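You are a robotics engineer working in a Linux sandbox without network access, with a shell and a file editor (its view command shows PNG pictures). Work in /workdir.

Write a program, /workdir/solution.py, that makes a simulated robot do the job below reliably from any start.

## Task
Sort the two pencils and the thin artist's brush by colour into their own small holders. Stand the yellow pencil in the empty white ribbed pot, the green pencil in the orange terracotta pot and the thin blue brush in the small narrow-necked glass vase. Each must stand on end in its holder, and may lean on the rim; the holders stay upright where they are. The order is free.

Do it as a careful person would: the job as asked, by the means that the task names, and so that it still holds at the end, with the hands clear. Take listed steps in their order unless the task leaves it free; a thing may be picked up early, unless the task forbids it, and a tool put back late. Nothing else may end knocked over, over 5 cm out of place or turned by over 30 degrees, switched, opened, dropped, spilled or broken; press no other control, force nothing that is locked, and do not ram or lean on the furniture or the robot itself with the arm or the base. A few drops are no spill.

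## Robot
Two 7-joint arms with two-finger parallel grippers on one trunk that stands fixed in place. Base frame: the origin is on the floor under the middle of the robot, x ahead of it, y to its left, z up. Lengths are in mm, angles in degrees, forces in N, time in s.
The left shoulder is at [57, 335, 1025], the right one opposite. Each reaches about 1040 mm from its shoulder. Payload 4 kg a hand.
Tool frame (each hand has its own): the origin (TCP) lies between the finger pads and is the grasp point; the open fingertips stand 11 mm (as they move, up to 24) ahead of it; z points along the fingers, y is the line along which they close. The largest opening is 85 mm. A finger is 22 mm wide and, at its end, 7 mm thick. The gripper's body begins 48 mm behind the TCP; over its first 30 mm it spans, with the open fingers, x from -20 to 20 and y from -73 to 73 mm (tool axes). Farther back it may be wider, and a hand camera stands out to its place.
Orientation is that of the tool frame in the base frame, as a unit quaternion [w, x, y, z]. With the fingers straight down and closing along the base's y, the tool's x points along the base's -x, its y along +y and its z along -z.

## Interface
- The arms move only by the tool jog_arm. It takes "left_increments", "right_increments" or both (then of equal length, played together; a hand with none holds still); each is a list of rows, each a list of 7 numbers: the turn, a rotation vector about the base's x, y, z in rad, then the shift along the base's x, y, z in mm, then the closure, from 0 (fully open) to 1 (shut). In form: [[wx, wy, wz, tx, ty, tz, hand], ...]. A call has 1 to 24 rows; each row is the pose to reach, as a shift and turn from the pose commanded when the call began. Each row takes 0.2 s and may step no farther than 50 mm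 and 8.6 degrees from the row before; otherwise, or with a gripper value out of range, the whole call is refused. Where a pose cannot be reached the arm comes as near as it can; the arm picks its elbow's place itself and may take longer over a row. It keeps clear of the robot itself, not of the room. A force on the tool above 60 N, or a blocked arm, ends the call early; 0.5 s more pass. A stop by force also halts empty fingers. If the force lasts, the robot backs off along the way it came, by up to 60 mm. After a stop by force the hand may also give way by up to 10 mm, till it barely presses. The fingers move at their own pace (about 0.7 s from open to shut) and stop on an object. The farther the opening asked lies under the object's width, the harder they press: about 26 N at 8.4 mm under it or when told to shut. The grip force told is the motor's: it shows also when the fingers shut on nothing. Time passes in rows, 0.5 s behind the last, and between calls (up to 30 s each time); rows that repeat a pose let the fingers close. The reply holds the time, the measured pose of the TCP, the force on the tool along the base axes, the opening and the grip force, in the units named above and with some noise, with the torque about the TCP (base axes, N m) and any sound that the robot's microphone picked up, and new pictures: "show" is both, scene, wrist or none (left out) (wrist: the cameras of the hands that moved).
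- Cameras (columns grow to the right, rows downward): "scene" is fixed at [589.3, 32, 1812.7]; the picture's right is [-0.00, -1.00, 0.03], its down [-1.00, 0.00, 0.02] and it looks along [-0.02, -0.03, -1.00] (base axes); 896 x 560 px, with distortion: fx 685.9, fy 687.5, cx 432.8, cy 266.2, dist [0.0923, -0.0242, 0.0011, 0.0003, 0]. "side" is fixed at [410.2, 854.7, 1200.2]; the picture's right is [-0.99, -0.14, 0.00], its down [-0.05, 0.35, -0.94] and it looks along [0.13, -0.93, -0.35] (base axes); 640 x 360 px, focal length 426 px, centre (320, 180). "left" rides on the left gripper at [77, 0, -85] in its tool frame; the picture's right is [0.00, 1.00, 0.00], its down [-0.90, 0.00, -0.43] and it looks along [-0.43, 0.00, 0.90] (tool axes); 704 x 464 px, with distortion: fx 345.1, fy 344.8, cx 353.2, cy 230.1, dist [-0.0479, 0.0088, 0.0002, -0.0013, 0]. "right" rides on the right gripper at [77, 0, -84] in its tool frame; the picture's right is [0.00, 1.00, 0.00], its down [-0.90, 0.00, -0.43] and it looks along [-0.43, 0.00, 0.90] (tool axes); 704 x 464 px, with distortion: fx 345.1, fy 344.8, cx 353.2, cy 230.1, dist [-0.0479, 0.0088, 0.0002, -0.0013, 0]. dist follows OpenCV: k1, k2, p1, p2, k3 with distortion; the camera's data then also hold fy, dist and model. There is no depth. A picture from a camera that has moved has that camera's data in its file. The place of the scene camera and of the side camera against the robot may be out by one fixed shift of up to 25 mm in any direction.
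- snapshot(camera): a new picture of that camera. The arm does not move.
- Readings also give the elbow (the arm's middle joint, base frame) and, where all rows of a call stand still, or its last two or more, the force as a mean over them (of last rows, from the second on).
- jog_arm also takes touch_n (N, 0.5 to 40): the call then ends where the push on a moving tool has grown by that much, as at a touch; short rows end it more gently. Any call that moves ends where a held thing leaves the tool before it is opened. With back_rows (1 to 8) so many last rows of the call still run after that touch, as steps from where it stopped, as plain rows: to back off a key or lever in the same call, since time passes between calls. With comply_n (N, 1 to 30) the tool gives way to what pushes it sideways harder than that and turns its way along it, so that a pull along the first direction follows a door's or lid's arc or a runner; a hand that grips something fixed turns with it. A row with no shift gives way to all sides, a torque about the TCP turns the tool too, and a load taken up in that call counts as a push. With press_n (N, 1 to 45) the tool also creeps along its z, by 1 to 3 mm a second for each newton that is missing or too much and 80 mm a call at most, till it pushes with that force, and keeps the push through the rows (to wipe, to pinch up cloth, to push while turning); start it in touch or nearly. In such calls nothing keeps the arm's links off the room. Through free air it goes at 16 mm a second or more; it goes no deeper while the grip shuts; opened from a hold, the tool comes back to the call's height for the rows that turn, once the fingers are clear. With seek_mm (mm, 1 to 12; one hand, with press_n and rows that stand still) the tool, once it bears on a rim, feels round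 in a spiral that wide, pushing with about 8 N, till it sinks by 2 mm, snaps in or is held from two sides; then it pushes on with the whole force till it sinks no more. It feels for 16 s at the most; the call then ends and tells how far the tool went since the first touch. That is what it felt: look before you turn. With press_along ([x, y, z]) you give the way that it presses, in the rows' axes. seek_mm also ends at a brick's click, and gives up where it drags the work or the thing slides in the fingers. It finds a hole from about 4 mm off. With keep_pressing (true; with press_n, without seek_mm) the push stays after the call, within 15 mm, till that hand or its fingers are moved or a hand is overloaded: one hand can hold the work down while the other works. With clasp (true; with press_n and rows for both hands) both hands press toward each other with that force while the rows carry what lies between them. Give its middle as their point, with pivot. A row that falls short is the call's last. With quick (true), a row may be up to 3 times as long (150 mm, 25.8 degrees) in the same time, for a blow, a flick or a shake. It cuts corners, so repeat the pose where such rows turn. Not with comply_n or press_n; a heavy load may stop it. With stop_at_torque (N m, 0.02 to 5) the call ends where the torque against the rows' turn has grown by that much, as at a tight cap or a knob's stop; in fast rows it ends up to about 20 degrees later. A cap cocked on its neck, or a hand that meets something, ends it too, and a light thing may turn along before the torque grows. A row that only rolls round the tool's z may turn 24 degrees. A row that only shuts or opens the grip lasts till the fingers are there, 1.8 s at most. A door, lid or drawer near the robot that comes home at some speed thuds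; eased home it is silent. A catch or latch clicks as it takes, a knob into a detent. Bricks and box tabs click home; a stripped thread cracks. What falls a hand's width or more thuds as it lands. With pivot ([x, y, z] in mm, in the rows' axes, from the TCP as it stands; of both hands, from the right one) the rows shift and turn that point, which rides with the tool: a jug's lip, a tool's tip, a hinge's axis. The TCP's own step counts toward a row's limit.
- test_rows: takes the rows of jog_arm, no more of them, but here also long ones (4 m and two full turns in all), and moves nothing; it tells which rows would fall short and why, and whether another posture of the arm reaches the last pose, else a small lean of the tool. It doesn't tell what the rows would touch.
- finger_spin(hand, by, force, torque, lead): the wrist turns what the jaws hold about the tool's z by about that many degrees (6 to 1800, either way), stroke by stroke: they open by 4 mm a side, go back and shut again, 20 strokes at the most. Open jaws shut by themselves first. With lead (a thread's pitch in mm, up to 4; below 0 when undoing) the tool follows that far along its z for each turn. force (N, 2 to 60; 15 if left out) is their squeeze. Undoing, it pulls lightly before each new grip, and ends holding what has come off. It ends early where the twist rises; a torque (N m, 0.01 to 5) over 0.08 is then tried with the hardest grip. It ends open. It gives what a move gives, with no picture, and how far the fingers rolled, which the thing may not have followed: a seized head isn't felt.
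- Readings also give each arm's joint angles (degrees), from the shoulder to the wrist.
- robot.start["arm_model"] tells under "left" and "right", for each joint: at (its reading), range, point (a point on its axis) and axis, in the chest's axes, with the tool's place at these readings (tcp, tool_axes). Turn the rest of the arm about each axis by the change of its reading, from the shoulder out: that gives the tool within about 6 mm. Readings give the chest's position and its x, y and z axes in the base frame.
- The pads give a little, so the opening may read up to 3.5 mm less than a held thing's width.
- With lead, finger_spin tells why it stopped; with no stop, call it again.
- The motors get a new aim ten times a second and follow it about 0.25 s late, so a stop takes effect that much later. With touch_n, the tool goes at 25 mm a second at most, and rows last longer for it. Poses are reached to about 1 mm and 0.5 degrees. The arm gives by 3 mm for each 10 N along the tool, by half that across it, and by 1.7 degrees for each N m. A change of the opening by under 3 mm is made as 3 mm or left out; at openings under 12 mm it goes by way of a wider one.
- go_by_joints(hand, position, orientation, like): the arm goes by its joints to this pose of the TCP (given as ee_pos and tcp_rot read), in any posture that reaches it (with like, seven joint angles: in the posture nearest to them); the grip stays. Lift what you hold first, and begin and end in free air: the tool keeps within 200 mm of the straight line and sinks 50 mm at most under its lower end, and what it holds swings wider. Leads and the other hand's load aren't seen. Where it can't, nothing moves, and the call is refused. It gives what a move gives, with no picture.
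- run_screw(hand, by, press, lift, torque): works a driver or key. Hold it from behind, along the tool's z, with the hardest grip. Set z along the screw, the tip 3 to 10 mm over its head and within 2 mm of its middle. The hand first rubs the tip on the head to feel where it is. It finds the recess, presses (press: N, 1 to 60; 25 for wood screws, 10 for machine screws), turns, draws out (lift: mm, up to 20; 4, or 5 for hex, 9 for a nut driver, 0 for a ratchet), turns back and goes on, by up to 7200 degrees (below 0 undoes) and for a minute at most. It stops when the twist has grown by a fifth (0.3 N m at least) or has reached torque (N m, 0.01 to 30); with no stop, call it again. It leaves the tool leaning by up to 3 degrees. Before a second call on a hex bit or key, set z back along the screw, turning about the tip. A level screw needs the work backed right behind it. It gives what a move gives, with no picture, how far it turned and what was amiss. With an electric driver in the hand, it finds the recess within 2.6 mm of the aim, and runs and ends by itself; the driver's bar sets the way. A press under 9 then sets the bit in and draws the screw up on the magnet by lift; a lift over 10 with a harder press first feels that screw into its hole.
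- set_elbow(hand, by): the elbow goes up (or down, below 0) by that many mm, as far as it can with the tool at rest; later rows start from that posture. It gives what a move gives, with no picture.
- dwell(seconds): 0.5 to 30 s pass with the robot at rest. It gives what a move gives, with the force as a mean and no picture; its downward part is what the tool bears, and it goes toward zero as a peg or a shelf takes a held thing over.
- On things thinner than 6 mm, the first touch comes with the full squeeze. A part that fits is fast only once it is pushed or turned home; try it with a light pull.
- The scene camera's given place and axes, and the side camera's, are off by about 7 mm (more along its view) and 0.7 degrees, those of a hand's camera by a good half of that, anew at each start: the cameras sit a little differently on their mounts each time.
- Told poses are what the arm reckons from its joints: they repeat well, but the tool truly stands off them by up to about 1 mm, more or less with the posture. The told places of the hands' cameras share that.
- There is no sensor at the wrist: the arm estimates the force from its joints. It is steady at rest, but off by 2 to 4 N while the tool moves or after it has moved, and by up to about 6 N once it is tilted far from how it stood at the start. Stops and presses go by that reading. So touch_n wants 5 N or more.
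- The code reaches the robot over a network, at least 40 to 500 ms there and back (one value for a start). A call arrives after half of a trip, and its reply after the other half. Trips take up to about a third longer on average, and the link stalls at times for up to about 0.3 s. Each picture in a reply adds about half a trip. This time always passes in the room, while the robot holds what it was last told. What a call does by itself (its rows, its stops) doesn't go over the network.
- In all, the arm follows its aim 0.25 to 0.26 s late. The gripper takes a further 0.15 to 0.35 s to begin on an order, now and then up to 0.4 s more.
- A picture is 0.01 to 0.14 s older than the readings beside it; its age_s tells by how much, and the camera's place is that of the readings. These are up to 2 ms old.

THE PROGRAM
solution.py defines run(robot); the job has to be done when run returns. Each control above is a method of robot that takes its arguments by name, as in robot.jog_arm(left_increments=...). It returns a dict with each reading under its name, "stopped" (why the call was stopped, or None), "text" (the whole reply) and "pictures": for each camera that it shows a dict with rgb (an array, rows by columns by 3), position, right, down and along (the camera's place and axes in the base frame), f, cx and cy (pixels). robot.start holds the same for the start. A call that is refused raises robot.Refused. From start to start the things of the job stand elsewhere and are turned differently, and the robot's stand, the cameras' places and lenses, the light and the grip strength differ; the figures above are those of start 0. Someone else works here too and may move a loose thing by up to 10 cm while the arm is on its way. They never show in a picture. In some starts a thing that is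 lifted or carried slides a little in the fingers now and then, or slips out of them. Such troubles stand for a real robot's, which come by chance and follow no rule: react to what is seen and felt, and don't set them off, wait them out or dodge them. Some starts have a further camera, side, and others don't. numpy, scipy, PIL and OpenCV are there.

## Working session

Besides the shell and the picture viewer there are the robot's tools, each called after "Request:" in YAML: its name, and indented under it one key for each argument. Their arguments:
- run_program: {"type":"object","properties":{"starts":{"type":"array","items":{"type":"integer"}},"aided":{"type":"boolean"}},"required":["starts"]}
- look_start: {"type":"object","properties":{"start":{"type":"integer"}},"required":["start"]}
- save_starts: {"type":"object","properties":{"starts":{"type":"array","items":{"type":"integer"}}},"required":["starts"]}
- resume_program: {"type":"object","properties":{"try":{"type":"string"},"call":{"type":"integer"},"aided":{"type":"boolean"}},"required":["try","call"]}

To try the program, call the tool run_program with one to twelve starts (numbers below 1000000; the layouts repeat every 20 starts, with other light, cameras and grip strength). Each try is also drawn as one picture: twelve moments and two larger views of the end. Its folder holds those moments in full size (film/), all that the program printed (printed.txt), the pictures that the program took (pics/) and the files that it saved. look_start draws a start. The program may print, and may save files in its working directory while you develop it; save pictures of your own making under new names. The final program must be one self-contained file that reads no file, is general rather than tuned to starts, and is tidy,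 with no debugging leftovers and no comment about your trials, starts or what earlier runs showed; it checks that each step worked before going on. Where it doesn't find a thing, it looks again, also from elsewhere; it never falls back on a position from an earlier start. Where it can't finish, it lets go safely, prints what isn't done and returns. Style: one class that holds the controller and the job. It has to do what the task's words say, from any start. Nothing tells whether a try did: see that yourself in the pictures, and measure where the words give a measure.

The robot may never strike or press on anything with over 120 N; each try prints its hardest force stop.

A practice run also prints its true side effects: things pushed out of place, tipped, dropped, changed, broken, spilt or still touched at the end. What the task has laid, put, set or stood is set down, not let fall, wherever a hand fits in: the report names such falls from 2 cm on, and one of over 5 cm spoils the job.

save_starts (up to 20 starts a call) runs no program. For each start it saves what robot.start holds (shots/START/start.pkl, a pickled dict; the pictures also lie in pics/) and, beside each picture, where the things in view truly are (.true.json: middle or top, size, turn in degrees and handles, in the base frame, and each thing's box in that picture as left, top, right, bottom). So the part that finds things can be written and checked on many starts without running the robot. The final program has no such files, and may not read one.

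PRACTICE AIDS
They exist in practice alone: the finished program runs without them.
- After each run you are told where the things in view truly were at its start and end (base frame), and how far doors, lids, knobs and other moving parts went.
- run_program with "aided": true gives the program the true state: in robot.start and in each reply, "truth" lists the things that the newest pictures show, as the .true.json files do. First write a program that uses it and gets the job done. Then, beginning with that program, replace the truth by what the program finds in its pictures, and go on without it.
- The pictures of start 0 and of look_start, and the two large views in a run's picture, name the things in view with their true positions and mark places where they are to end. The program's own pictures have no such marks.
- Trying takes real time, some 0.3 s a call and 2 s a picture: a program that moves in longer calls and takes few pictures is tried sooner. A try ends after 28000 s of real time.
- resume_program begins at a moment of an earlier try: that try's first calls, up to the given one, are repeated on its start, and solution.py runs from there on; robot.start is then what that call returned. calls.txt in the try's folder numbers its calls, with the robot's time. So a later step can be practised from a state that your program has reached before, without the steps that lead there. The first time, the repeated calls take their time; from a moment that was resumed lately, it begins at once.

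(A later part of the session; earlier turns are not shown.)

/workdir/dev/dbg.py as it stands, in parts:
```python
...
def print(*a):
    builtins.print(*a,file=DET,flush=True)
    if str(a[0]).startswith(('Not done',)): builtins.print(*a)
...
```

```bash
cd /workdir/dev && cat p4_ctl.py p5_job.py
```

```text
# ---------------------------------------------------------------------------- the job

def run(robot):
    Sorter(robot).work()


class Sorter:
    """Controller and job. A step that goes wrong raises RuntimeError and is taken up again."""

    def __init__(self, robot):
        self.robot = robot
        self.readings = {}
        self.note(robot.start)
        chest = np.array(robot.start["chest position"]), np.array(robot.start["chest axes"])
        self.arms = {h: make_arm(robot.start["arm_model"][h], *chest) for h in SIDE}
        self.closure = {h: 0.0 for h in SIDE}
        self.held = {h: None for h in SIDE}
        self.mounts = {c: np.zeros(6) for c in CAMERAS}
        self.gains = {c: np.ones(3) for c in CAMERAS}
        self.clutter = None
        self.front = 0.0
        self.rims = {}
        self.standing = {}
        self.lying = {}
        self.last_seen = {}
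        self.tries = {stick["name"]: 0 for stick, _ in JOBS}

    # ------------------------------------------------------------------------ readings

    def note(self, reply):
        self.readings.update({k: v for k, v in reply.items() if k.startswith(tuple(SIDE))})
        return reply.get("stopped")

    def pose(self, hand):
        w, x, y, z = self.readings[f"{hand}_tcp_rot"]
        return np.array(self.readings[f"{hand}_ee_pos"]), Rotation.from_quat([x, y, z, w]).as_matrix()

    def joints(self, hand):
        return np.array(self.readings[f"{hand}_joint angles"])

    def opening(self, hand):
        return self.readings[f"{hand}_gripper_width"]

    def look(self, camera):
        view = make_view(self.robot.snapshot(camera=camera)["pictures"][camera], camera)
        mount(view, self.mounts[camera])
        view.gain = self.gains[camera]
        return view

    # ------------------------------------------------------------------------ clearance

    def room_gap(self, points):
        """Distance from points to the nearest clutter or holder, the table left out."""
        gap = np.full(points.shape[:-1], 500.0)
        if self.clutter is not None:
            cells = np.clip((points - ROOM_CORNER) // CELL, 0, np.array(ROOM_CELLS) - 1).astype(int)
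            gap = self.clutter[cells[..., 0], cells[..., 1], cells[..., 2]]
        for _, holder in JOBS:
            if holder["name"] in self.rims:
                aside = np.linalg.norm(points[..., :2] - self.rims[holder["name"]][:2], axis=-1)
                for radius, top in holder["outline"]:
                    out, over = aside - radius, points[..., 2] - top
                    gap = np.minimum(gap, np.hypot(np.maximum(out, 0), np.maximum(over, 0)))
        for foot, top in self.standing.values():
            along = np.clip((points - foot) @ (top - foot) / ((top - foot) @ (top - foot)), 0, 1)
            gap = np.minimum(gap, np.linalg.norm(points - foot - along[..., None] * (top - foot), axis=-1) - 14)
        return gap

    def body(self, hand, q=None):
        """Spheres that cover an arm and what it holds, as it stands or in a given posture."""
        p, rot, points, _ = forward(self.arms[hand], self.joints(hand) if q is None else q)
        centres, radii = arm_spheres(self.arms[hand], p, rot, points[3], self.opening(hand))
        if self.held[hand] is not None:
            centres = np.vstack([centres, p + self.stick_points(self.held[hand]) @ rot.T])
            radii = np.r_[radii, np.full(len(centres) - len(radii), 15)]
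        return centres, radii

    @staticmethod
    def stick_points(hold):
        return hold.tip + np.linspace(0, hold.stick["length"], 9)[:, None] * hold.way

    def crowding(self, hand, p, rot, elbow, opening, other):
        """Cost of an arm's nearness to the room, the trunk and the other arm's spheres, if those
        are given; infinite where it would touch."""
        centres, radii = arm_spheres(self.arms[hand], p, rot, elbow, opening)
        gap = self.room_gap(centres) - radii
        gap[..., 6:] = np.minimum(gap[..., 6:], centres[..., 6:, 2] - radii[6:] - TABLE)
        gap = np.minimum(gap, np.linalg.norm(centres[..., :2], axis=-1) - radii - 90)
        to_base = centres[..., :-5, :] - self.arms[hand].shoulder
        to_base[..., 2] = np.maximum(to_base[..., 2], 0)
        gap[..., :-5] = np.minimum(gap[..., :-5], np.linalg.norm(to_base, axis=-1) - radii[:-5] - 70)
        if other is not None:
            for centre, radius in zip(*other):
                gap = np.minimum(gap, np.linalg.norm(centres - centre, axis=-1) - radii - radius - 25)
        wanted = np.where(centres[..., 2] > 1050, 80, 35)
        cost = (np.maximum(1 - gap / wanted, 0) ** 2).sum(-1) * 2
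        return np.where(gap.min(-1) < 2, np.inf, cost)

    def rate(self, hand, stages, other=None):
        """Best posture for each of n candidates that pass through stages (p, rot, opening).

        Gives the joint angles (stages, n, 7) and the costs (n)."""
        solved = [postures(self.arms[hand], p, rot) for p, rot, _ in stages]
        total = sum(cost for _, _, cost in solved) / len(stages)
        for (a, _, _), (b, _, _) in zip(solved, solved[1:]):
            total += ((a - b) ** 2).sum(-1) / 90 ** 2
        total[total > np.sort(total, axis=1)[:, 7:8]] = np.inf
        for (p, rot, opening), (_, elbow, _) in zip(stages, solved):
            n, k = np.nonzero(np.isfinite(total))
            total[n, k] += self.crowding(hand, p[n], rot[n], elbow[n, k], opening, other)
        near = (((solved[0][0] - self.joints(hand)) / 400) ** 2).sum(-1)
        n, k = np.arange(len(total)), (total + near).argmin(1)
        return np.array([q[n, k] for q, _, _ in solved]), total[n, k]

    # ------------------------------------------------------------------------ motion

    def rows(self, hand, goals, step):
        """Poses from the present one through the goals, in steps that jog_arm takes."""
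        p, rot = self.pose(hand)
        path = []
        for goal, goal_rot in goals:
            swing = Rotation.from_matrix(goal_rot @ rot.T).as_rotvec()
            count = int(max(np.linalg.norm(goal - p), np.linalg.norm(swing) * 300) / step) + 1
            path += [(p + (goal - p) * t, Rotation.from_rotvec(swing * t).as_matrix() @ rot)
                     for t in np.arange(1, count + 1) / count]
            p, rot = goal, goal_rot
        return path

    def increments(self, hand, path):
        p, rot = self.pose(hand)
        return {f"{hand}_increments": [
            np.r_[Rotation.from_matrix(r @ rot.T).as_rotvec(), x - p, self.closure[hand]].tolist()
            for x, r in path]}

    def glide(self, hand, *goals, step=30, touch=None):
        """Move in straight lines through the goals (p, rot). Tells whether a touch ended it."""
        path = self.rows(hand, goals, step)
        extra = {} if touch is None else {"touch_n": touch}
        for i in range(0, len(path), 24):
            stopped = self.note(self.robot.jog_arm(**self.increments(hand, path[i:i + 24]), **extra))
            self.check_hold(hand, stopped)
            if stopped and touch is None:
                raise RuntimeError(f"the {hand} arm was stopped: {stopped}")
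            if stopped:
                return True
        short = self.pose(hand)[0] - goals[-1][0]
        if touch is not None and 3 < np.linalg.norm(short) < 40:
            # Held up by a push too soft to count as a touch: take the pressure off.
            self.nudge(hand, short.tolist(), rows=1)
            return True
        if np.linalg.norm(short) > 8:
            raise RuntimeError(f"the {hand} hand fell short of its goal")
        return False

    def nudge(self, hand, shift, rows):
        self.note(self.robot.jog_arm(**{f"{hand}_increments": [[0, 0, 0, *shift, self.closure[hand]]] * rows}))

    def fingers(self, hand, opening):
        self.closure[hand] = 1 - opening / FULL_OPENING
        self.nudge(hand, (0, 0, 0), rows=6)

    def check_hold(self, hand, stopped):
        if self.held[hand] is not None and (self.opening(hand) < 1.2 or "left the tool" in (stopped or "")):
            name, self.held[hand] = self.held[hand].stick["name"], None
            self.last_seen[name] = self.pose(hand)[0]
            raise RuntimeError(f"the {name} has slipped out of the fingers")

    def route_cost(self, hand, stops):
        """Cost of moving by the joints through a list of postures."""
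        q = np.vstack([np.linspace(a, b, int(np.abs(a - b).max() / 4) + 2)[1:] for a, b in zip(stops, stops[1:])])
        p, rot, points, _ = forward(self.arms[hand], q)
        other = self.body(OTHER[hand])
        cost = self.crowding(hand, p, rot, points[:, 3], self.opening(hand), other)
        cost += (np.maximum(np.abs(p[:, 1]) - 700, 0) / 50) ** 2 + (np.maximum(p[:, 2] - 1350, 0) / 50) ** 2
        if self.held[hand] is not None:
            stick = p[:, None] + self.stick_points(self.held[hand]) @ np.swapaxes(rot, 1, 2)
            gap = np.minimum(self.room_gap(stick), stick[..., 2] - TABLE).min(1)
            for centre, radius in zip(*other):
                gap = np.minimum(gap, np.linalg.norm(stick - centre, axis=-1).min(1) - radius - 20)
            cost += np.where(gap < 8, np.inf, 3 * np.maximum(1 - gap / 45, 0) ** 2)
            cost += np.maximum(self.front + 60 - stick[..., 0].mean(1), 0) / 40
        return cost.max() + cost.sum() / 10 + len(q) / 30 + 0.3 * len(stops)

    def routes(self, hand, goal):
        """Clear ways from the present posture to the goal's, the best first."""
        arm, start = self.arms[hand], self.joints(hand)

        def shifted(q, by):
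            p, rot = forward(arm, q)[:2]
            options, _, cost = postures(arm, (p + by)[None], rot[None])
            cost = cost[0] + ((options[0] - q) ** 2).sum(-1) / 30 ** 2
            return [options[0, cost.argmin()]] if np.isfinite(cost.min()) else []

        shifts = [(0, 0, 90), (-80, 0, 160), (-60, 150 * SIDE[hand], 130)]
        leads, tails = ([[]] + [shifted(q, by) for by in shifts] for q in (start, goal))
        options = [a + b for a in leads for b in tails]
        options += [shifted((start + goal) / 2, by) for by in shifts + [(100, 0, 60), (0, 0, 250)]]
        costs = [self.route_cost(hand, [start] + via + [goal]) for via in options]
        return [options[i] + [goal] for i in np.argsort(costs) if np.isfinite(costs[i])]

    def swing(self, hand, goal):
        """Go by the joints to a posture, on a way that is clear. Tells whether it got there."""
        for attempt in range(3):
            routes = self.routes(hand, goal)
            if len(routes) <= attempt:
                return False
            try:
                for stop in routes[attempt]:
                    start = self.joints(hand)
                    for q in np.linspace(start, stop, int(np.abs(stop - start).max() / 75) + 2)[1:]:
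                        self.go(hand, q)
                return True
            except self.robot.Refused:
                continue
        return False

    def go(self, hand, q):
        p, rot = forward(self.arms[hand], q)[:2]
        stopped = self.note(self.robot.go_by_joints(
            hand=hand, position=p.tolist(), like=q.tolist(),
            orientation=np.roll(Rotation.from_matrix(rot).as_quat(), 1).tolist()))
        self.check_hold(hand, stopped)
        if stopped:
            raise RuntimeError(f"the {hand} arm was stopped: {stopped}")

    def visit(self, hand, p, yaw, pitch):
        """Bring the hand to a pose in free air. Tells whether it got there."""
        p, rot = np.array(p, float), hand_axes(yaw, pitch)
        if np.abs(self.pose(hand)[0] - p).max() < 10 and np.abs(self.pose(hand)[1] - rot).max() < 0.05:
            return True
        q, cost = self.rate(hand, [(p[None], rot[None], self.opening(hand))], self.body(OTHER[hand]))
        return bool(np.isfinite(cost[0])) and self.swing(hand, q[0, 0])

    def park(self, hand):
        return self.visit(hand, (410, 480 * SIDE[hand], 1180), -45 * SIDE[hand], 60)

    # ------------------------------------------------------------------------ survey

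    def survey(self):
        """Look the table over, calibrate the cameras, find the holders and map the clutter."""
        views = [make_view(self.robot.start["pictures"][h], h) for h in SIDE]
        pairs = []
        p, rot = self.pose("right")
        self.glide("right", (np.array([440, -430, 1170.0]), rot))
        for hand, side in SIDE.items():
            if self.visit(hand, (520, 170 * side, 1130), -90 * side, 35):
                views.append(self.look(hand))
            for p, pitch in (((520, 170 * side, 1180), 42), ((600, 200 * side, 1230), 78)):
                if self.visit(hand, p, 0, pitch):
                    views.append(self.look(hand))
                    self.glide(hand, (np.array(p) + (0, 60.0 * side, 0), self.pose(hand)[1]), step=20)
                    views.append(self.look(hand))
                    pairs.append(views[-2:])
            if self.park(hand):
                views.append(self.look(hand))
        views.append(self.look("scene"))
        errors, left_over = calibrate(views)
        if left_over > 3 or not pairs:
            raise RuntimeError("the cameras could not be calibrated")
        self.mounts = dict(zip(CAMERAS, errors))
        self.balance_colours(views)
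        for _, holder in JOBS:
            rim = find_rim(views, holder)
            if rim is not None and rim.count >= 2:
                self.rims[holder["name"]] = rim.centre
        self.map_clutter(np.vstack([stereo_points(*pair) for pair in pairs]))
        return views

    def balance_colours(self, views):
        """Gains for each camera that give the table its usual colour."""
        points = level_grid((450, -400), (250, 800), TABLE, 4)
        for camera in CAMERAS:
            own = [view for view in views if view.camera == camera]
            wood = np.median(np.vstack([rgb[seen] for rgb, seen in
                                        (sample(view, points, view.rgb) for view in own)]), axis=0)
            self.gains[camera] = np.clip(np.array([1.42, 1, 0.62]) * wood[1] / wood, 0.8, 1.25)
            for view in own:
                view.gain = self.gains[camera]

    def map_clutter(self, points):
        """The table's front edge, and a distance field of all on it but for the holders."""
        self.front = np.percentile(points[np.abs(points[:, 2] - TABLE) < 8, 0], 0.2)
        points = points[(points[:, 2] > TABLE + 22) & (points[:, 0] > 380)]
        for _, holder in JOBS:
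            if holder["name"] in self.rims:
                aside = np.linalg.norm(points[:, :2] - self.rims[holder["name"]][:2], axis=1)
                points = points[(aside > holder["outline"][0][0] + 25) | (points[:, 2] > holder["rim"] + 50)]
        counts = np.histogramdd((points - ROOM_CORNER) / CELL, ROOM_CELLS, [(0, n) for n in ROOM_CELLS])[0]
        solid = (counts > 0) & (ndimage.uniform_filter(counts, 3) * 27 > 25)
        low = int((1000 - ROOM_CORNER[2]) / CELL)
        solid[..., :low] = np.maximum.accumulate(solid[..., low - 1::-1], axis=2)[..., ::-1]
        self.clutter = np.maximum(ndimage.distance_transform_edt(~solid) - 0.5, 0) * CELL

    # ------------------------------------------------------------------------ planning

    @staticmethod
    def grip_pose(stick, lying, flipped, tilt):
        """Pose of the hand with its fingertips on the table round the stick, and the hold
        that this gives. The hand leans by tilt toward the end that will be the upper one."""
        way = -lying.way if flipped else lying.way
        tip = lying.blunt + lying.way * stick["length"] * flipped
        reach = stick["grip"] - 6 * flipped
        rot = hand_axes(bearing(way), -tilt)
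        corner = np.array([PAD_HALF, 0, FINGERTIP])
        p = tip + way * (reach + PAD_HALF * max(1 - tilt / 30, 0.3)) - rot @ corner
        p[2] = TABLE - (rot @ corner)[2]
        return p, rot, Record(stick=stick, flipped=flipped, tip=(tip - p) @ rot, way=way @ rot,
                              reach=(p + rot @ PINCH_AT - tip) @ way)

    def stand_poses(self, hold, holder, rot):
        """Tool positions with the stick's tip over the mouth, and on the holder's floor."""
        aside = holder["offset"] * unit((rot @ hold.way) * (1, 1, 0))
        above = self.rims[holder["name"]] + 30 * UP + aside - rot @ hold.tip
        return above, above - (30 + holder["rim"] - holder["floor"]) * UP

    def plan_stand(self, hand, hold, holder):
        """Ways to hold the stick over and in its holder: tool axes, first posture and cost."""
        pitch = np.degrees(np.arctan2(hold.way[0], -hold.way[2]))
        rot, extra = [], []
        for yaw in range(-180, 180, 12):
            for toward in (0, 45, -45, 90, -90, 180) if holder["lean"] else (0,):
                rot.append(turn(heading(yaw + toward + 90), holder["lean"]) @ hand_axes(yaw, pitch))
                extra.append(abs(toward) / 120)
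        rot = np.array(rot)
        above, down = self.stand_poses(hold, holder, rot)
        stages = [(above, rot, 8), (down, rot, RELEASE), (down - 55 * rot[:, :, 2], rot, RELEASE)]
        q, cost = self.rate(hand, stages)
        return rot, q[0], cost + extra

    def plan_pick(self, stick, lying, holder):
        """Grips on a lying stick from which it can be stood in its holder, the best first."""
        plans = []
        for hand in SIDE:
            for flipped in (False, True)[:1 + stick["reversible"]]:
                for tilt in (0, 10, 20, 30):
                    p, rot, hold = self.grip_pose(stick, lying, flipped, tilt)
                    stages = [((p + HOVER * UP)[None], rot[None], FULL_OPENING), (p[None], rot[None], PINCH)]
                    q, cost = self.rate(hand, stages)
                    if not np.isfinite(cost[0]):
                        continue
                    _, ends, costs = self.plan_stand(hand, hold, holder)
                    total = cost[0] + (costs + (((ends - q[0]) / 150) ** 2).sum(-1)).min()
                    total += ((tilt - 17) / 12) ** 2 + 4 * flipped
                    if np.isfinite(total):
                        plans.append(Record(hand=hand, flipped=flipped, tilt=tilt, hover=q[0, 0], cost=total))
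        return sorted(plans, key=lambda plan: plan.cost)

    def plan_fetch(self, stick, place):
        """Any grips on a stick, however it lies or leans, the best first."""
        level = unit(np.cross(UP, place.way + (1e-6, 0, 0)))
        start, stop = stick["paint"]
        poses, extra = [], []
        for along, side, tilt, roll in itertools.product(
                np.linspace(max(start, 40), stop - 8, 6), (1, -1), (-25, 0, 20, 35),
                (0,) if place.flat else range(-180, 180, 30)):
            rot = np.column_stack([side * place.way, -side * level, np.cross(level, place.way)])
            rot = turn(place.way, roll) @ rot @ turn([0, 1, 0], -tilt)
            p = place.blunt + along * place.way - rot @ PINCH_AT * (1 if place.flat else 0.6)
            lift = max(TABLE - self.lowest_point(p, rot, 0 if place.flat else 8), 0)
            if place.flat or lift < 8:
                poses.append((p + (TABLE - self.lowest_point(p, rot, 0) if place.flat else lift) * UP, rot))
                extra.append(((along - 0.6 * stick["length"]) / 45) ** 2 + ((tilt - 12) / 20) ** 2)
        if not poses:
            return []
        p, rot = (np.array(part) for part in zip(*poses))
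        plans = []
        for hand in SIDE:
            stages = [(p - 75 * rot[:, :, 2], rot, FETCH), (p, rot, FETCH), (p + 120 * UP, rot, 8)]
            q, cost = self.rate(hand, stages)
            plans += [Record(hand=hand, p=p[i], rot=rot[i], hover=q[0, i], cost=cost[i] + extra[i])
                      for i in np.nonzero(np.isfinite(cost))[0]]
        return sorted(plans, key=lambda plan: plan.cost)

    @staticmethod
    def lowest_point(p, rot, half_opening):
        return p[2] + FINGERTIP * rot[2, 2] - PAD_HALF * abs(rot[2, 0]) - half_opening * abs(rot[2, 1])

    def plan_lay(self, hand, holder):
        """Poses that lay the held stick on a free part of the table, the best first; for the
        first of them it is made sure that the stick can be stood in its holder from there."""
        hold = self.held[hand]
        stick, points = hold.stick, self.stick_points(hold)
        others = [lying.blunt + np.linspace(0, 2, 12)[:, None] * (lying.middle - lying.blunt)
                  for name, lying in self.lying.items() if lying is not None and name != stick["name"]]
        level = np.degrees(np.arctan2(hold.way[0], -hold.way[2])) % 180 - 90
        plans = []
        for x, y, yaw in itertools.product((90, 130, 170), range(-280, 330, 60), range(0, 360, 30)):
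            rot = hand_axes(yaw, level)
            p = np.array([self.front + x, y, 0]) - rot @ points[4]
            p[2] += TABLE - self.lowest_point(p, rot, 0)
            laid = p + points @ rot.T
            gap = min([self.room_gap(laid).min(), 3 * (laid[:, 0].min() - self.front + 25)]
                      + [2 * np.linalg.norm(laid[:, None] - other, axis=-1).min() for other in others])
            if gap > 50:
                plans.append(Record(p=p, rot=rot, laid=laid[::-1] if hold.flipped else laid,
                                    cost=max(150 - gap, 0) / 20 + abs(y - self.rims[holder["name"]][1]) / 300))
        if not plans:
            return []
        p, rot = np.array([plan.p for plan in plans]), np.array([plan.rot for plan in plans])
        q, costs = self.rate(hand, [(p + HOVER * UP, rot, 8), (p, rot, PINCH)])
        for plan, hover, cost in zip(plans, q[0], costs):
            plan.hover, plan.cost = hover, plan.cost + cost + (((hover - self.joints(hand)) / 150) ** 2).sum()
        plans = sorted((plan for plan in plans if np.isfinite(plan.cost)), key=lambda plan: plan.cost)
        for plan in plans[:24:3]:
            lying = Record(blunt=plan.laid[0], way=unit(plan.laid[-1] - plan.laid[0]))
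            if self.plan_pick(stick, lying, holder):
                return [plan] + plans
        return plans

    def plan_watch(self, hand, targets, heights, other, facing=None, keep_off=()):
        """Postures from which a hand's camera sees the targets past the other arm, the best first.

        facing is the normal of a plane that must not be seen edge on; keep_off lists shifts
        that the other arm is yet to make."""
        azimuth, height, distance, roll = (a.ravel() for a in np.meshgrid(
            np.arange(0, 360, 20), heights, (270, 350, 450, 580), (-45, 0, 45)))
        aimed = turn(UP, azimuth) @ turn([0, 1, 0], height)
        rot = aimed @ turn([1, 0, 0], roll) @ hand_axes(0, 103)
        eyes = targets.mean(0) - aimed[:, :, 0] * distance[:, None]
        extra = (distance / 330) ** 2 + (roll / 70) ** 2
        if facing is not None:
            squarely = np.abs(aimed[:, :, 0] @ facing)
            extra += np.where(squarely < 0.4, np.inf, 6 * (1 - squarely) ** 2)
        shares = np.linspace(0, 0.94, 25)[:, None, None]
        lines = eyes[:, None, None] + shares * (targets - eyes[:, None, None])
        for centre, radius in zip(other[0][6:31], other[1][6:31]):
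            extra[np.linalg.norm(lines - centre, axis=-1).min((1, 2)) < radius] = np.inf
        keep = np.isfinite(extra) & (self.room_gap(lines[:, :21]).min((1, 2)) > 3)
        if not keep.any():
            return []
        p, rot = (eyes - rot @ CAMERA_AT)[keep], rot[keep]
        (q,), cost = self.rate(hand, [(p, rot, FULL_OPENING)], other)
        cost += extra[keep] + (((q - self.joints(hand)) / 250) ** 2).sum(-1)
        centres, sizes = arm_spheres(self.arms[hand], p, rot, forward(self.arms[hand], q)[2][:, 3], FULL_OPENING)
        for shift in keep_off:
            for centre, radius in zip(other[0] + shift, other[1]):
                cost[(np.linalg.norm(centres - centre, axis=-1) - sizes).min(1) < radius + 30] = np.inf
        return [Record(q=q[i], cost=cost[i]) for i in np.argsort(cost) if np.isfinite(cost[i])]

    def plan_aim(self, hand, holder, q):
        """Postures for the other arm to watch the stick, held in posture q, go into its holder."""
        p, rot = forward(self.arms[hand], q)[:2]
        points = p + self.stick_points(self.held[hand]) @ rot.T
        targets = np.array([self.rims[holder["name"]] + 5 * UP, points[0], points[5]])
        return self.plan_watch(OTHER[hand], targets, (35, 45, 55), self.body(hand, q), rot[:, 1],
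                               [-150 * UP, -150 * UP - 60 * rot[:, 2]])

    def plan_carry(self, hand, holder, failed):
        """Ways to hold the stick over its holder in the other camera's sight, the best first.

        failed lists the directions of the fingers with which it has gone wrong."""
        rot, q, cost = self.plan_stand(hand, self.held[hand], holder)
        cost += (((q - self.joints(hand)) / 150) ** 2).sum(-1)
        for way in failed:
            cost += 2 * (rot[:, :, 2] @ way > np.cos(np.radians(20)))
        plans = []
        while np.isfinite(cost.min()) and len(plans) < 6:
            i = cost.argmin()
            spots = self.plan_aim(hand, holder, q[i])
            if spots:
                plans.append(Record(q=q[i], rot=rot[i], cost=cost[i] + spots[0].cost))
            cost[rot[:, :, 2] @ rot[i, :, 2] > np.cos(np.radians(15))] = np.inf
        return sorted(plans, key=lambda plan: plan.cost)
```

```bash
cd /workdir/dev && cat p6_job.py; cat dbg.py trace.py ed.py
```

```text
    # ------------------------------------------------------------------------ looking

    def overview(self):
        """Pictures of the table with both arms out of the way; follows holders that moved."""
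        for hand in SIDE:
            self.park(hand)
        views = [self.look(camera) for camera in CAMERAS]
        for _, holder in JOBS:
            self.follow_holder(views, holder)
        return views

    def follow_holder(self, views, holder):
        """Update a holder's place from new views. Tells whether they show it."""
        known = self.rims.get(holder["name"])
        if known is not None:
            rim = find_rim(views, holder, known, reach=8)
            if rim is not None and np.linalg.norm(rim.centre - known) < 4:
                return True
        rim = find_rim(views, holder, known)
        if rim is None or rim.count < 2:
            return False
        self.rims[holder["name"]] = rim.centre
        return True

    def close_views(self, target):
        """Pictures of a place from close by, one from each hand that can get there."""
        views = []
        for hand in SIDE:
            spots = self.plan_watch(hand, np.array([target, target + 70 * UP]), (50, 65), self.body(OTHER[hand]))
            if any(self.swing(hand, spot.q) for spot in spots[:4]):
                views.append(self.look(hand))
            self.park(hand)
        return views

    @staticmethod
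    def places_to_search(last):
        places = SEARCH_PLACES if last is None else [last[:2]] + SEARCH_PLACES
        return [np.array([x, y, TABLE + 60.0]) for x, y in places]

    def locate_holder(self, views, holder):
        """Find a holder, from close by if the views don't show it. Tells whether it was found."""
        if self.follow_holder(views, holder):
            return True
        for place in self.places_to_search(self.rims.get(holder["name"])):
            rim = find_rim(views + self.close_views(place), holder)
            if rim is not None and rim.count >= 2:
                self.rims[holder["name"]] = rim.centre
                return True
        return False

    def locate_stick(self, views, stick):
        """Where a stick lies or leans, from close by if the views don't show it; or None."""
        found = self.lying[stick["name"]]
        for place in self.places_to_search(self.last_seen.get(stick["name"])):
            if found is None:
                more = views + self.close_views(place)
                found = find_agreed(more, stick) or find_propped(more, stick, place)
        return found

    def look_between_fingers(self, hand, stick, lying, flipped):
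        """The lying stick's place from close up; None if it isn't where it is expected.

        The end of the paint next to the grip gives the place along it, unless glare hides it."""
        view = self.look(hand)
        view.clear[2:-2, 2:-2] = 255
        way = -lying.way if flipped else lying.way
        at = stick["paint"][0 if flipped else 1]
        expected = lying.blunt + lying.way * at
        side = np.cross(UP, way)
        paint = trace_paint(view, stick, grid(expected - 150 * way - 30 * side, way, side, 190, 60), expected)
        if paint is None:
            return None
        low, high = sorted(paint.ends, key=lambda end: end @ way)
        line, short = unit(high - low), (expected - high) @ way
        if short > 5 and paint.length + short < np.ptp(stick["paint"]) + 9:
            high = high + line * short
        if np.linalg.norm(high - expected) > 9 or angle_between(line, way) > 6:
            return None
        way = -line if flipped else line
        return Record(blunt=high - way * at, way=way, middle=high + way * (stick["length"] / 2 - at))

    def measure_hold(self, hand, view):
        """Update how the stick sits in the fingers from the other hand's picture.

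        It may have turned or slid down; a shorter reach means that its thin end was missed."""
        hold = self.held[hand]
        stick = hold.stick
        p, rot = self.pose(hand)
        points = grid(p + rot @ (-230, 0, -130), rot[:, 2], rot[:, 0], 350, 240)
        paint = trace_paint(view, stick, points, p + rot @ PINCH_AT)
        if paint is None:
            return False
        ends = (paint.ends - p) @ rot
        far = int(np.linalg.norm(ends - PINCH_AT, axis=1).argmax())
        way = unit(ends[1 - far] - ends[far])
        bare = stick["length"] - stick["paint"][1] if hold.flipped else stick["paint"][0]
        tip = ends[far] - way * bare
        if (not paint.closed[far] or paint.length < 60 or np.linalg.norm(np.cross(PINCH_AT - tip, way)) > 18
                or not 90 < (PINCH_AT - tip) @ way < stick["length"]):
            return False
        hold.tip, hold.way = tip - way * max(hold.reach - 3 - (PINCH_AT - tip) @ way, 0), way
        return True

    # ------------------------------------------------------------------------ picking

    def reach_for(self, plans):
        """Bring a hand to the start of the first plan that it can get to. Gives that plan."""
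        for plan in plans[:6]:
            if self.park(OTHER[plan.hand]) and self.swing(plan.hand, plan.hover):
                return plan
        return None

    def pick(self, stick, lying, plan):
        """Pinch the lying stick under the hand and lift it."""
        hand = plan.hand
        moved = RuntimeError(f"the {stick['name']} is not where it was seen")
        closer = find_lying(self.look(hand), stick, lying.middle)
        if closer is None or np.linalg.norm(closer.middle - lying.middle) > 15:
            closer = self.look_between_fingers(hand, stick, lying, plan.flipped)
        if closer is None or angle_between(closer.way, lying.way) > 8:
            raise moved
        p, rot, _ = self.grip_pose(stick, closer, plan.flipped, plan.tilt)
        self.closure[hand] = 1 - PINCH / FULL_OPENING
        self.glide(hand, (p + 60 * UP, rot), (p + 16 * UP, rot), step=12)
        lying = self.look_between_fingers(hand, stick, closer, plan.flipped)
        if lying is None:
            raise moved
        p, rot, hold = self.grip_pose(stick, lying, plan.flipped, plan.tilt)
        self.glide(hand, (p + 13 * UP, rot), step=6)
        if self.lower(hand, p, rot, 7) > 3:
            raise RuntimeError(f"the fingers did not come down on the table round the {stick['name']}")
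        self.fingers(hand, 0)
        if not 3 < self.opening(hand) < 12:
            raise RuntimeError(f"the fingers missed the {stick['name']}")
        self.held[hand] = hold
        self.lift(hand, p, rot)

    def lift(self, hand, p, rot):
        """Raise the stick; one at the table's edge is first brought in, close over the top."""
        points = self.stick_points(self.held[hand]) @ rot.T
        wanted = max(self.front + 90 - (p + points)[:, 0].mean(), 0)
        for inward in np.linspace(wanted, 0, 4):
            low = p + (inward, 0, 14)
            stages = [(at[None], rot[None], 8) for at in (low, low + (HOVER - 14) * UP)]
            if self.rate(hand, stages, self.body(OTHER[hand]))[1][0] < 8 and self.room_gap(low + points).min() > 15:
                break
        self.glide(hand, (p + 14 * UP, rot), step=5)
        self.glide(hand, (low, rot), (low + (HOVER - 14) * UP, rot), step=15)

    def lower(self, hand, p, rot, beyond):
        """Go down gently to a touch, at most so far beyond p. Gives the height over p there.

        An early touch counts only when it repeats, since the arm's force reading wanders."""
        height = np.inf
        while self.glide(hand, (p - beyond * UP, rot), step=2.5, touch=6):
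            before, height = height, self.pose(hand)[0][2] - p[2]
            if height < 3 or before - height < 1.5:
                return height
        return -beyond

    def fetch(self, stick, place, holder, attempt):
        """Take a stick out of an awkward place by any grip, and lay it where there is room."""
        plans = self.plan_fetch(stick, place)
        plan = self.reach_for(plans[min(2 * attempt, len(plans) // 2):])
        if plan is None:
            raise RuntimeError(f"there is no way to grip the {stick['name']}")
        hand, p, rot = plan.hand, plan.p, plan.rot
        self.fingers(hand, FETCH)
        self.glide(hand, (p - 12 * rot[:, 2], rot), step=5, touch=8)
        self.glide(hand, (p, rot), step=2.5, touch=8)
        self.fingers(hand, 0)
        if not 2 < self.opening(hand) < 12:
            raise RuntimeError(f"the fingers missed the {stick['name']}")
        p = self.pose(hand)[0]
        self.held[hand] = Record(stick=stick, flipped=False, tip=(place.blunt - p) @ rot, way=place.way @ rot)
        self.glide(hand, (p + 14 * UP, rot), step=5)
        self.glide(hand, (p + 120 * UP, rot), step=12)
        self.lay_down(hand, holder)

    def lay_down(self, hand, holder):
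        self.park(OTHER[hand])
        name = self.held[hand].stick["name"]
        for plan in self.plan_lay(hand, holder)[:8]:
            if self.swing(hand, plan.hover):
                self.glide(hand, (plan.p + 14 * UP, plan.rot), step=5, touch=8)
                self.lower(hand, plan.p, plan.rot, 7)
                self.held[hand], self.last_seen[name] = None, plan.p
                self.withdraw(hand, PINCH)
                return
        raise RuntimeError(f"there is no room to lay the {name} down")

    def withdraw(self, hand, opening):
        """Let go, draw the fingers straight back and rise."""
        self.fingers(hand, opening)
        p, rot = self.pose(hand)
        self.glide(hand, (p - 55 * rot[:, 2], rot), (p - 60 * rot[:, 2] + 60 * UP, rot), step=12)
        self.fingers(hand, FULL_OPENING)

    # ------------------------------------------------------------------------ standing

    def stand(self, hand, holder):
        """Stand the held stick in its holder; after a hitch, lift it clear and start over."""
        failed = []
        while len(failed) < 5:
            try:
                rot = self.carry(hand, holder, failed)
                self.insert(hand, holder, self.aim(hand, holder, rot, len(failed)))
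                return
            except RuntimeError as trouble:
                if self.held[hand] is None:
                    raise
                print(f"Lining up again: {trouble}.")
            p, rot = self.pose(hand)
            failed.append(rot[:, 2])
            rise = holder["rim"] + 30 - (p + rot @ self.held[hand].tip)[2]
            if rise > 0:
                self.glide(hand, (p + rise * UP, rot), step=8)
            self.park(OTHER[hand])
            self.follow_holder([self.look(camera) for camera in (OTHER[hand], "scene")], holder)
        raise RuntimeError(f"nothing could be stood in the {holder['name']}")

    def carry(self, hand, holder, failed):
        """Turn the stick upright over its holder. Gives the tool's axes there."""
        for plan in self.plan_carry(hand, holder, failed):
            if self.swing(hand, plan.q):
                return plan.rot
        raise RuntimeError(f"there is no way to the {holder['name']}")

    def aim(self, hand, holder, rot, attempt):
        """Line the stick up over the mouth by the other hand's camera. Gives the tool's axes."""
        hold, helper = self.held[hand], OTHER[hand]
        wanted = rot @ hold.way
        spots = self.plan_aim(hand, holder, self.joints(hand))
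        if not any(self.swing(helper, spot.q) for spot in spots[min(3 * attempt, len(spots) // 2):][:4]):
            raise RuntimeError(f"there is no view of the {holder['name']}")
        for _ in range(6):
            view = self.look(helper)
            self.rims[holder["name"]] = self.check_rim(view, holder, 12)
            if not self.measure_hold(hand, view):
                break
            rot = Rotation.align_vectors([wanted], [rot @ hold.way])[0].as_matrix() @ rot
            above = self.stand_poses(hold, holder, rot)[0] - 14 * UP
            p, now = self.pose(hand)
            miss = above + rot @ hold.tip - p - now @ hold.tip
            if np.linalg.norm(miss * (1, 1, 0.3)) < holder["play"] and angle_between(now @ hold.way, wanted) < holder["play"]:
                return rot
            lift = min(np.linalg.norm(miss[:2]), 20) * UP
            self.glide(hand, (above + lift, rot), (above, rot), step=8)
        raise RuntimeError(f"the {hold.stick['name']} could not be lined up with the {holder['name']}")

    def check_rim(self, view, holder, tolerance):
        """The rim's middle in this view, which has to show it where it is known to be."""
        known = self.rims[holder["name"]]
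        rim = find_rim([view], holder, known, reach=12)
        if rim is None or np.linalg.norm(rim.centre - known) > tolerance:
            raise RuntimeError(f"the {holder['name']} is not where it was seen")
        return rim.centre

    def insert(self, hand, holder, rot):
        """Lower the stick till it stands on the holder's floor, let go and draw back."""
        hold = self.held[hand]
        above, down = self.stand_poses(hold, holder, rot)
        if self.lower(hand, above - 45 * UP, rot, 0) > 3:
            raise RuntimeError(f"the {hold.stick['name']} met the rim of the {holder['name']}")
        self.check_rim(self.look(OTHER[hand]), holder, 5)
        self.glide(hand, (down + 20 * UP, rot), step=5, touch=6)
        if not -14 < self.lower(hand, down, rot, 15) < 18:
            raise RuntimeError(f"the {hold.stick['name']} did not meet the floor of the {holder['name']}")
        p, rot = self.pose(hand)
        self.standing[hold.stick["name"]] = tuple(p + self.stick_points(hold)[[0, -1]] @ rot.T)
        self.held[hand], self.last_seen[hold.stick["name"]] = None, p
        self.withdraw(hand, RELEASE)

    def confirm(self, views, stick, holder):
        """Tell whether the views show the stick standing in the holder, and note how."""
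        found = holder["name"] in self.rims and find_standing(views, stick, holder, self.rims[holder["name"]])
        if found:
            self.standing[stick["name"]] = found
        return bool(found)

    def inspect(self, views, stick, holder):
        """Tell whether the stick stands in its holder, looking closer if that is in doubt."""
        name = stick["name"]
        self.lying[name] = None
        if self.confirm(views, stick, holder):
            return True
        self.lying[name] = find_agreed(views, stick)
        if self.lying[name] is not None:
            self.last_seen[name] = self.lying[name].middle
        elif holder["name"] in self.rims:
            if self.confirm(views + self.close_views(self.rims[holder["name"]]), stick, holder):
                return True
        self.standing.pop(name, None)
        return False

    # ------------------------------------------------------------------------ the whole job

    def sort(self, views, stick, holder):
        """One go at a stick: into its holder or, if no grip allows that, to a better place."""
        attempt = self.tries[stick["name"]]
        place = self.locate_stick(views, stick) if self.locate_holder(views, holder) else None
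        self.tries[stick["name"]] += 1 if place else ATTEMPTS // 2 + 1
        if place is None:
            raise RuntimeError(f"the {stick['name']} or the {holder['name']} is nowhere to be seen")
        direct = place.flat and attempt % 5 < 4
        plan = self.reach_for(self.plan_pick(stick, place, holder)) if direct else None
        if plan is None:
            self.fetch(stick, place, holder, attempt)
        else:
            self.pick(stick, place, plan)
            self.stand(plan.hand, holder)

    def free_hands(self):
        """Put down what is held and bring both hands, open, to a safe height."""
        for hand in SIDE:
            if self.held[hand] is not None:
                self.lay_down(hand, next(holder for stick, holder in JOBS if stick is self.held[hand].stick))
            elif self.pose(hand)[0][2] < TABLE + 180 and self.opening(hand) < 80:
                self.withdraw(hand, PINCH)
            elif self.opening(hand) < 80:
                self.fingers(hand, FULL_OPENING)

    def give_up(self):
        """Set down what a hand still holds right where it is, and take the hands away."""
        for hand in SIDE:
            with contextlib.suppress(RuntimeError, self.robot.Refused):
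                if self.held[hand] is not None:
                    p, rot = self.pose(hand)
                    self.glide(hand, (np.r_[p[:2], TABLE], rot), step=4, touch=6)
                    self.held[hand] = None
                    self.withdraw(hand, PINCH)
                self.park(hand)

    def work(self):
        undone = JOBS
        for _ in range(len(JOBS) * ATTEMPTS + 3):
            try:
                self.free_hands()
                if self.clutter is None:
                    self.survey()
                views = self.overview()
                undone = [job for job in JOBS if not self.inspect(views, *job)]
                left = [job for job in undone if self.tries[job[0]["name"]] < ATTEMPTS]
                if not left:
                    break
                self.sort(views, *min(left, key=lambda job: self.tries[job[0]["name"]] // 3))
            except (RuntimeError, ValueError, self.robot.Refused) as trouble:
                print(f"Trying again: {trouble}.")
        if undone:
            self.give_up()
        for stick, holder in undone:
            print(f"Not done: the {stick['name']} does not stand in the {holder['name']}.")


import pickle, time, builtins
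DET=open('detail.txt','w')
def print(*a):
    builtins.print(*a,file=DET,flush=True)
    if str(a[0]).startswith(('Not done',)): builtins.print(*a)
LOG=[]
_look=Sorter.look; _note=Sorter.note; _survey=Sorter.survey; _go=Sorter.go; _mc=Sorter.map_clutter
np.set_printoptions(suppress=True,linewidth=200,precision=1)
def slim(v):
    d=dict(vars(v)); d['rgb']=cv2.imencode('.png',d['rgb'])[1]; del d['clear']; return d
def dlook(s,c):
    r=s.robot.snapshot(camera=c); v=make_view(r['pictures'][c],c); mount(v,s.mounts[c]); v.gain=s.gains[c]
    v.truth=r.get('truth'); v.poses={h:s.pose(h) for h in SIDE}; v.n=len(LOG); v.clock=s.clock
    v.held={h:None if s.held[h] is None else dict(vars(s.held[h])) for h in SIDE}; v.rims=dict(s.rims)
    v.tag=sys._getframe(1).f_code.co_name
    LOG.append(v); return v
def dnote(s,r):
    s.clock=r.get('clock',getattr(s,'clock',0)); s.reply=r
    if r.get('stopped'): print('   STOP',s.clock,r['stopped'])
    return _note(s,r)
def dgo(s,h,q):
    t=s.clock
    try: _go(s,h,q)
    except s.robot.Refused as e: print('   REFUSED',h,q,e); raise
    if np.abs(s.joints(h)-q).max()>30: print('   go differs',h,q,s.joints(h))
def dsurvey(s):
    t=time.process_time(); V=_survey(s); s.survey_views=V
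    print('survey',s.clock,'cpu',round(time.process_time()-t),len(V),{k:v for k,v in s.rims.items()}); return V
def dmc(s,P):
    _mc(s,P); np.savez_compressed('clutter.npz',c=s.clutter.astype(np.float16))
import sys
Sorter.look=dlook; Sorter.note=dnote; Sorter.go=dgo; Sorter.survey=dsurvey; Sorter.map_clutter=dmc
def run(robot):
    s=Sorter(robot)
    try: s.work()
    finally:
        pickle.dump(dict(views=[slim(v) for v in LOG],survey=[slim(v) for v in getattr(s,'survey_views',[])],rims=s.rims,mounts=s.mounts),open('log.pkl','wb'))

def tr(T):
    return [[int(x) for x in t['centre']] for t in T or [] if t['name'] in('pencil','art brush') and t['centre'][2]>900]
def wrapm(name,fmt):
    f=getattr(Sorter,name)
    def g(s,*a,**k):
        try: r=f(s,*a,**k)
        except RuntimeError as e: print(f' {s.clock} {name} raised {e}'); raise
        print(f' {s.clock} {name}',fmt(s,a,r)); return r
    setattr(Sorter,name,g)
def hs(s,h):
    H=s.held[h]
    if H is None: return None
    p,R=s.pose(h); return f'w={s.opening(h)} tip {H.tip[::2]} ang {np.degrees(np.arctan2(H.way[0],-H.way[2])):.1f} mid {p+R@(H.tip+H.way*H.stick["length"]/2)}'
LY=lambda r: r and f'{r.middle} {bearing(r.way):.1f} up {np.degrees(np.arcsin(r.way[2])):.0f}'
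wrapm('locate_stick',lambda s,a,r:(a[1]['tint'],LY(r)))
wrapm('plan_pick',lambda s,a,r:[(p.hand[0],int(p.flipped),p.tilt,round(float(p.cost),1)) for p in r[:4]])
wrapm('lower',lambda s,a,r:(round(float(r),1),s.readings[a[0]+'_force']))
wrapm('check_rim',lambda s,a,r:r)
wrapm('pick',lambda s,a,r:(a[2].hand,s.readings[a[2].hand+'_grip_force'],hs(s,a[2].hand)))
wrapm('fetch',lambda s,a,r:'ok')
wrapm('close_views',lambda s,a,r:(a[0],[v.n for v in r]))
wrapm('plan_fetch',lambda s,a,r:(len(r),[(p.hand[0],p.p,p.rot[:,2],round(float(p.cost),1)) for p in r[:2]]))
wrapm('plan_lay',lambda s,a,r:(len(r),[(p.p,round(float(p.cost),1)) for p in r[:2]]))
wrapm('carry',lambda s,a,r:(hs(s,a[0]),r[:,2].round(2).tolist()))
wrapm('measure_hold',lambda s,a,r:(r,hs(s,a[0]),tr(a[1].truth),a[1].n))
wrapm('confirm',lambda s,a,r:(a[1]['tint'],r and (np.mean(s.standing[a[1]['name']],0),round(angle_between(np.diff(s.standing[a[1]['name']],axis=0)[0],UP)))))
_n2=Sorter.note
def n3(s,r):
    if r.get('stopped') and 'as much as was asked' in r['stopped']:
        s.clock=r['clock']; return _note(s,r)
    return _n2(s,r)
Sorter.note=n3
def sub(f,a,b,n=1):
    f='/workdir/dev/'+f
    s=open(f).read(); assert a in s,(f,a); open(f,'w').write(s.replace(a,b,n))
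def between(f,a,b,new):
    f='/workdir/dev/'+f
    s=open(f).read(); i=s.index(a); j=s.index(b,i+1) if b else len(s); open(f,'w').write(s[:i]+new+s[j:])
```

```bash
cd /workdir/dev && cat > lint.py <<'E'
import ast,sys,re,collections
src=open(sys.argv[1]).read(); T=ast.parse(src)
for i,l in enumerate(src.split('\n'),1):
    if len(l)>110: print('long',i,len(l),l.strip()[:70])
words=collections.Counter(re.findall(r'[A-Za-z_]\w*',src))
for n in ast.walk(T):
    if isinstance(n,ast.FunctionDef):
        if words[n.name]<2: print('unused def',n.name)
        st={x.id for x in ast.walk(n) if isinstance(x,ast.Name) and isinstance(x.ctx,ast.Store)}|{a.arg for a in n.args.args}
        ld={x.id for x in ast.walk(n) if isinstance(x,ast.Name) and isinstance(x.ctx,ast.Load)}
        for v in st-ld-{'_'}: print('unused local',n.name,v)
for n in T.body:
    if isinstance(n,ast.Assign) and words[n.targets[0].id]<2: print('unused const',n.targets[0].id)
at={x.attr for x in ast.walk(T) if isinstance(x,ast.Attribute) and isinstance(x.ctx,ast.Load)}
for n in ast.walk(T):
    if isinstance(n,ast.Call) and getattr(n.func,'id','')=='Record':
        for k in n.keywords:
            if k.arg not in at: print('unused field',k.arg,n.lineno)
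    if isinstance(n,ast.Call) and getattr(n.func,'id','')=='dict':
        for k in n.keywords:
            if f'"{k.arg}"' not in src: print('unused key',k.arg)
E
python3 lint.py lib.py; cat awkward.py; ls /workdir; ls /workdir/runs 2>/dev/null | tail -20
```

```text
long 391 118 cover = cv2.blur(np.sqrt(np.minimum(cv2.blur(counts, (1, 3)) / 12, 1).
long 480 116 b is not a and np.linalg.norm(a.middle - b.middle) < 10 and angle_betw
long 678 112 gap = np.minimum(gap, np.linalg.norm(points - foot - along[..., None] 
long 768 111 self.note(self.robot.jog_arm(**{f"{hand}_increments": [[0, 0, 0, *shif
long 782 114 q = np.vstack([np.linspace(a, b, int(np.abs(a - b).max() / 4) + 2)[1:]
long 1008 111 cost=max(150 - gap, 0) / 20 + abs(y - self.rims[holder["name"]][1]) / 
long 1046 113 centres, sizes = arm_spheres(self.arms[hand], p, rot, forward(self.arm
long 1105 113 spots = self.plan_watch(hand, np.array([target, target + 70 * UP]), (5
long 1221 116 if self.rate(hand, stages, self.body(OTHER[hand]))[1][0] < 8 and self.
long 1321 126 if np.linalg.norm(miss * (1, 1, 0.3)) < holder["play"] and angle_betwe
unused def __init__
unused field level 442

_work=Sorter.work
def take(s,k,holder):
    stick=JOBS[k][0]
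    for _ in range(5):
        try:
            s.free_hands(); views=s.overview(); s.inspect(views,*JOBS[k]); pl=s.locate_stick(views,stick)
            plan=s.reach_for(s.plan_pick(stick,pl,holder)); s.pick(stick,pl,plan); return plan.hand
        except RuntimeError as e: print('setup',e)
def level_at(s,h,mid):
    H=s.held[h]; lev=np.degrees(np.arctan2(H.way[0],-H.way[2]))-90
    rot=np.array([hand_axes(y,lev) for y in range(0,360,20)]); p=mid-rot@s.stick_points(H)[4]
    q,c=s.rate(h,[(p+60*UP,rot,8),(p+10*UP,rot,8)]); i=np.argmin(c+(((q[0]-s.joints(h))/150)**2).sum(-1))
    s.swing(h,q[0,i]); return p[i],rot[i]
def awork(s):
    s.survey(); mode=int(s.rims['glass vase'][0]>600)
    try:
        h=take(s,0,CLAY_POT if mode else WHITE_POT)
        if mode:
            s.stand(h,CLAY_POT); s.standing.clear(); s.clutter0=1
        else:
            p,rot=level_at(s,h,s.rims['white ribbed pot']+(0,0,7)); s.glide(h,(p,rot),step=5); s.held[h]=None; s.last_seen['yellow pencil']=p; s.withdraw(h,PINCH)
            h=take(s,2,VASE)
            p,rot=level_at(s,h,s.rims['terracotta pot']+(-75,0,25)); s.glide(h,(p,rot),step=5); s.held[h]=None; s.last_seen['blue brush']=p; s.withdraw(h,PINCH)
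    except RuntimeError as e: print('setup failed',e)
    print('=========== set up',mode); _work(s)
Sorter.work=awork
__pycache__
dev
m0.png
m1.png
m2.png
m3.png
m4.png
pics
runs
shots
solution.py
start0
tab.py
v.png
w.png
017_start15
017_start16
017_start17
017_start18
017_start19
018_start15
018_start17
018_start24
018_start26
018_start29
018_start35
019_start24
020_start24
021_start24
022_start15
022_start24
022_start26
022_start35
022_start42
022_start47
```

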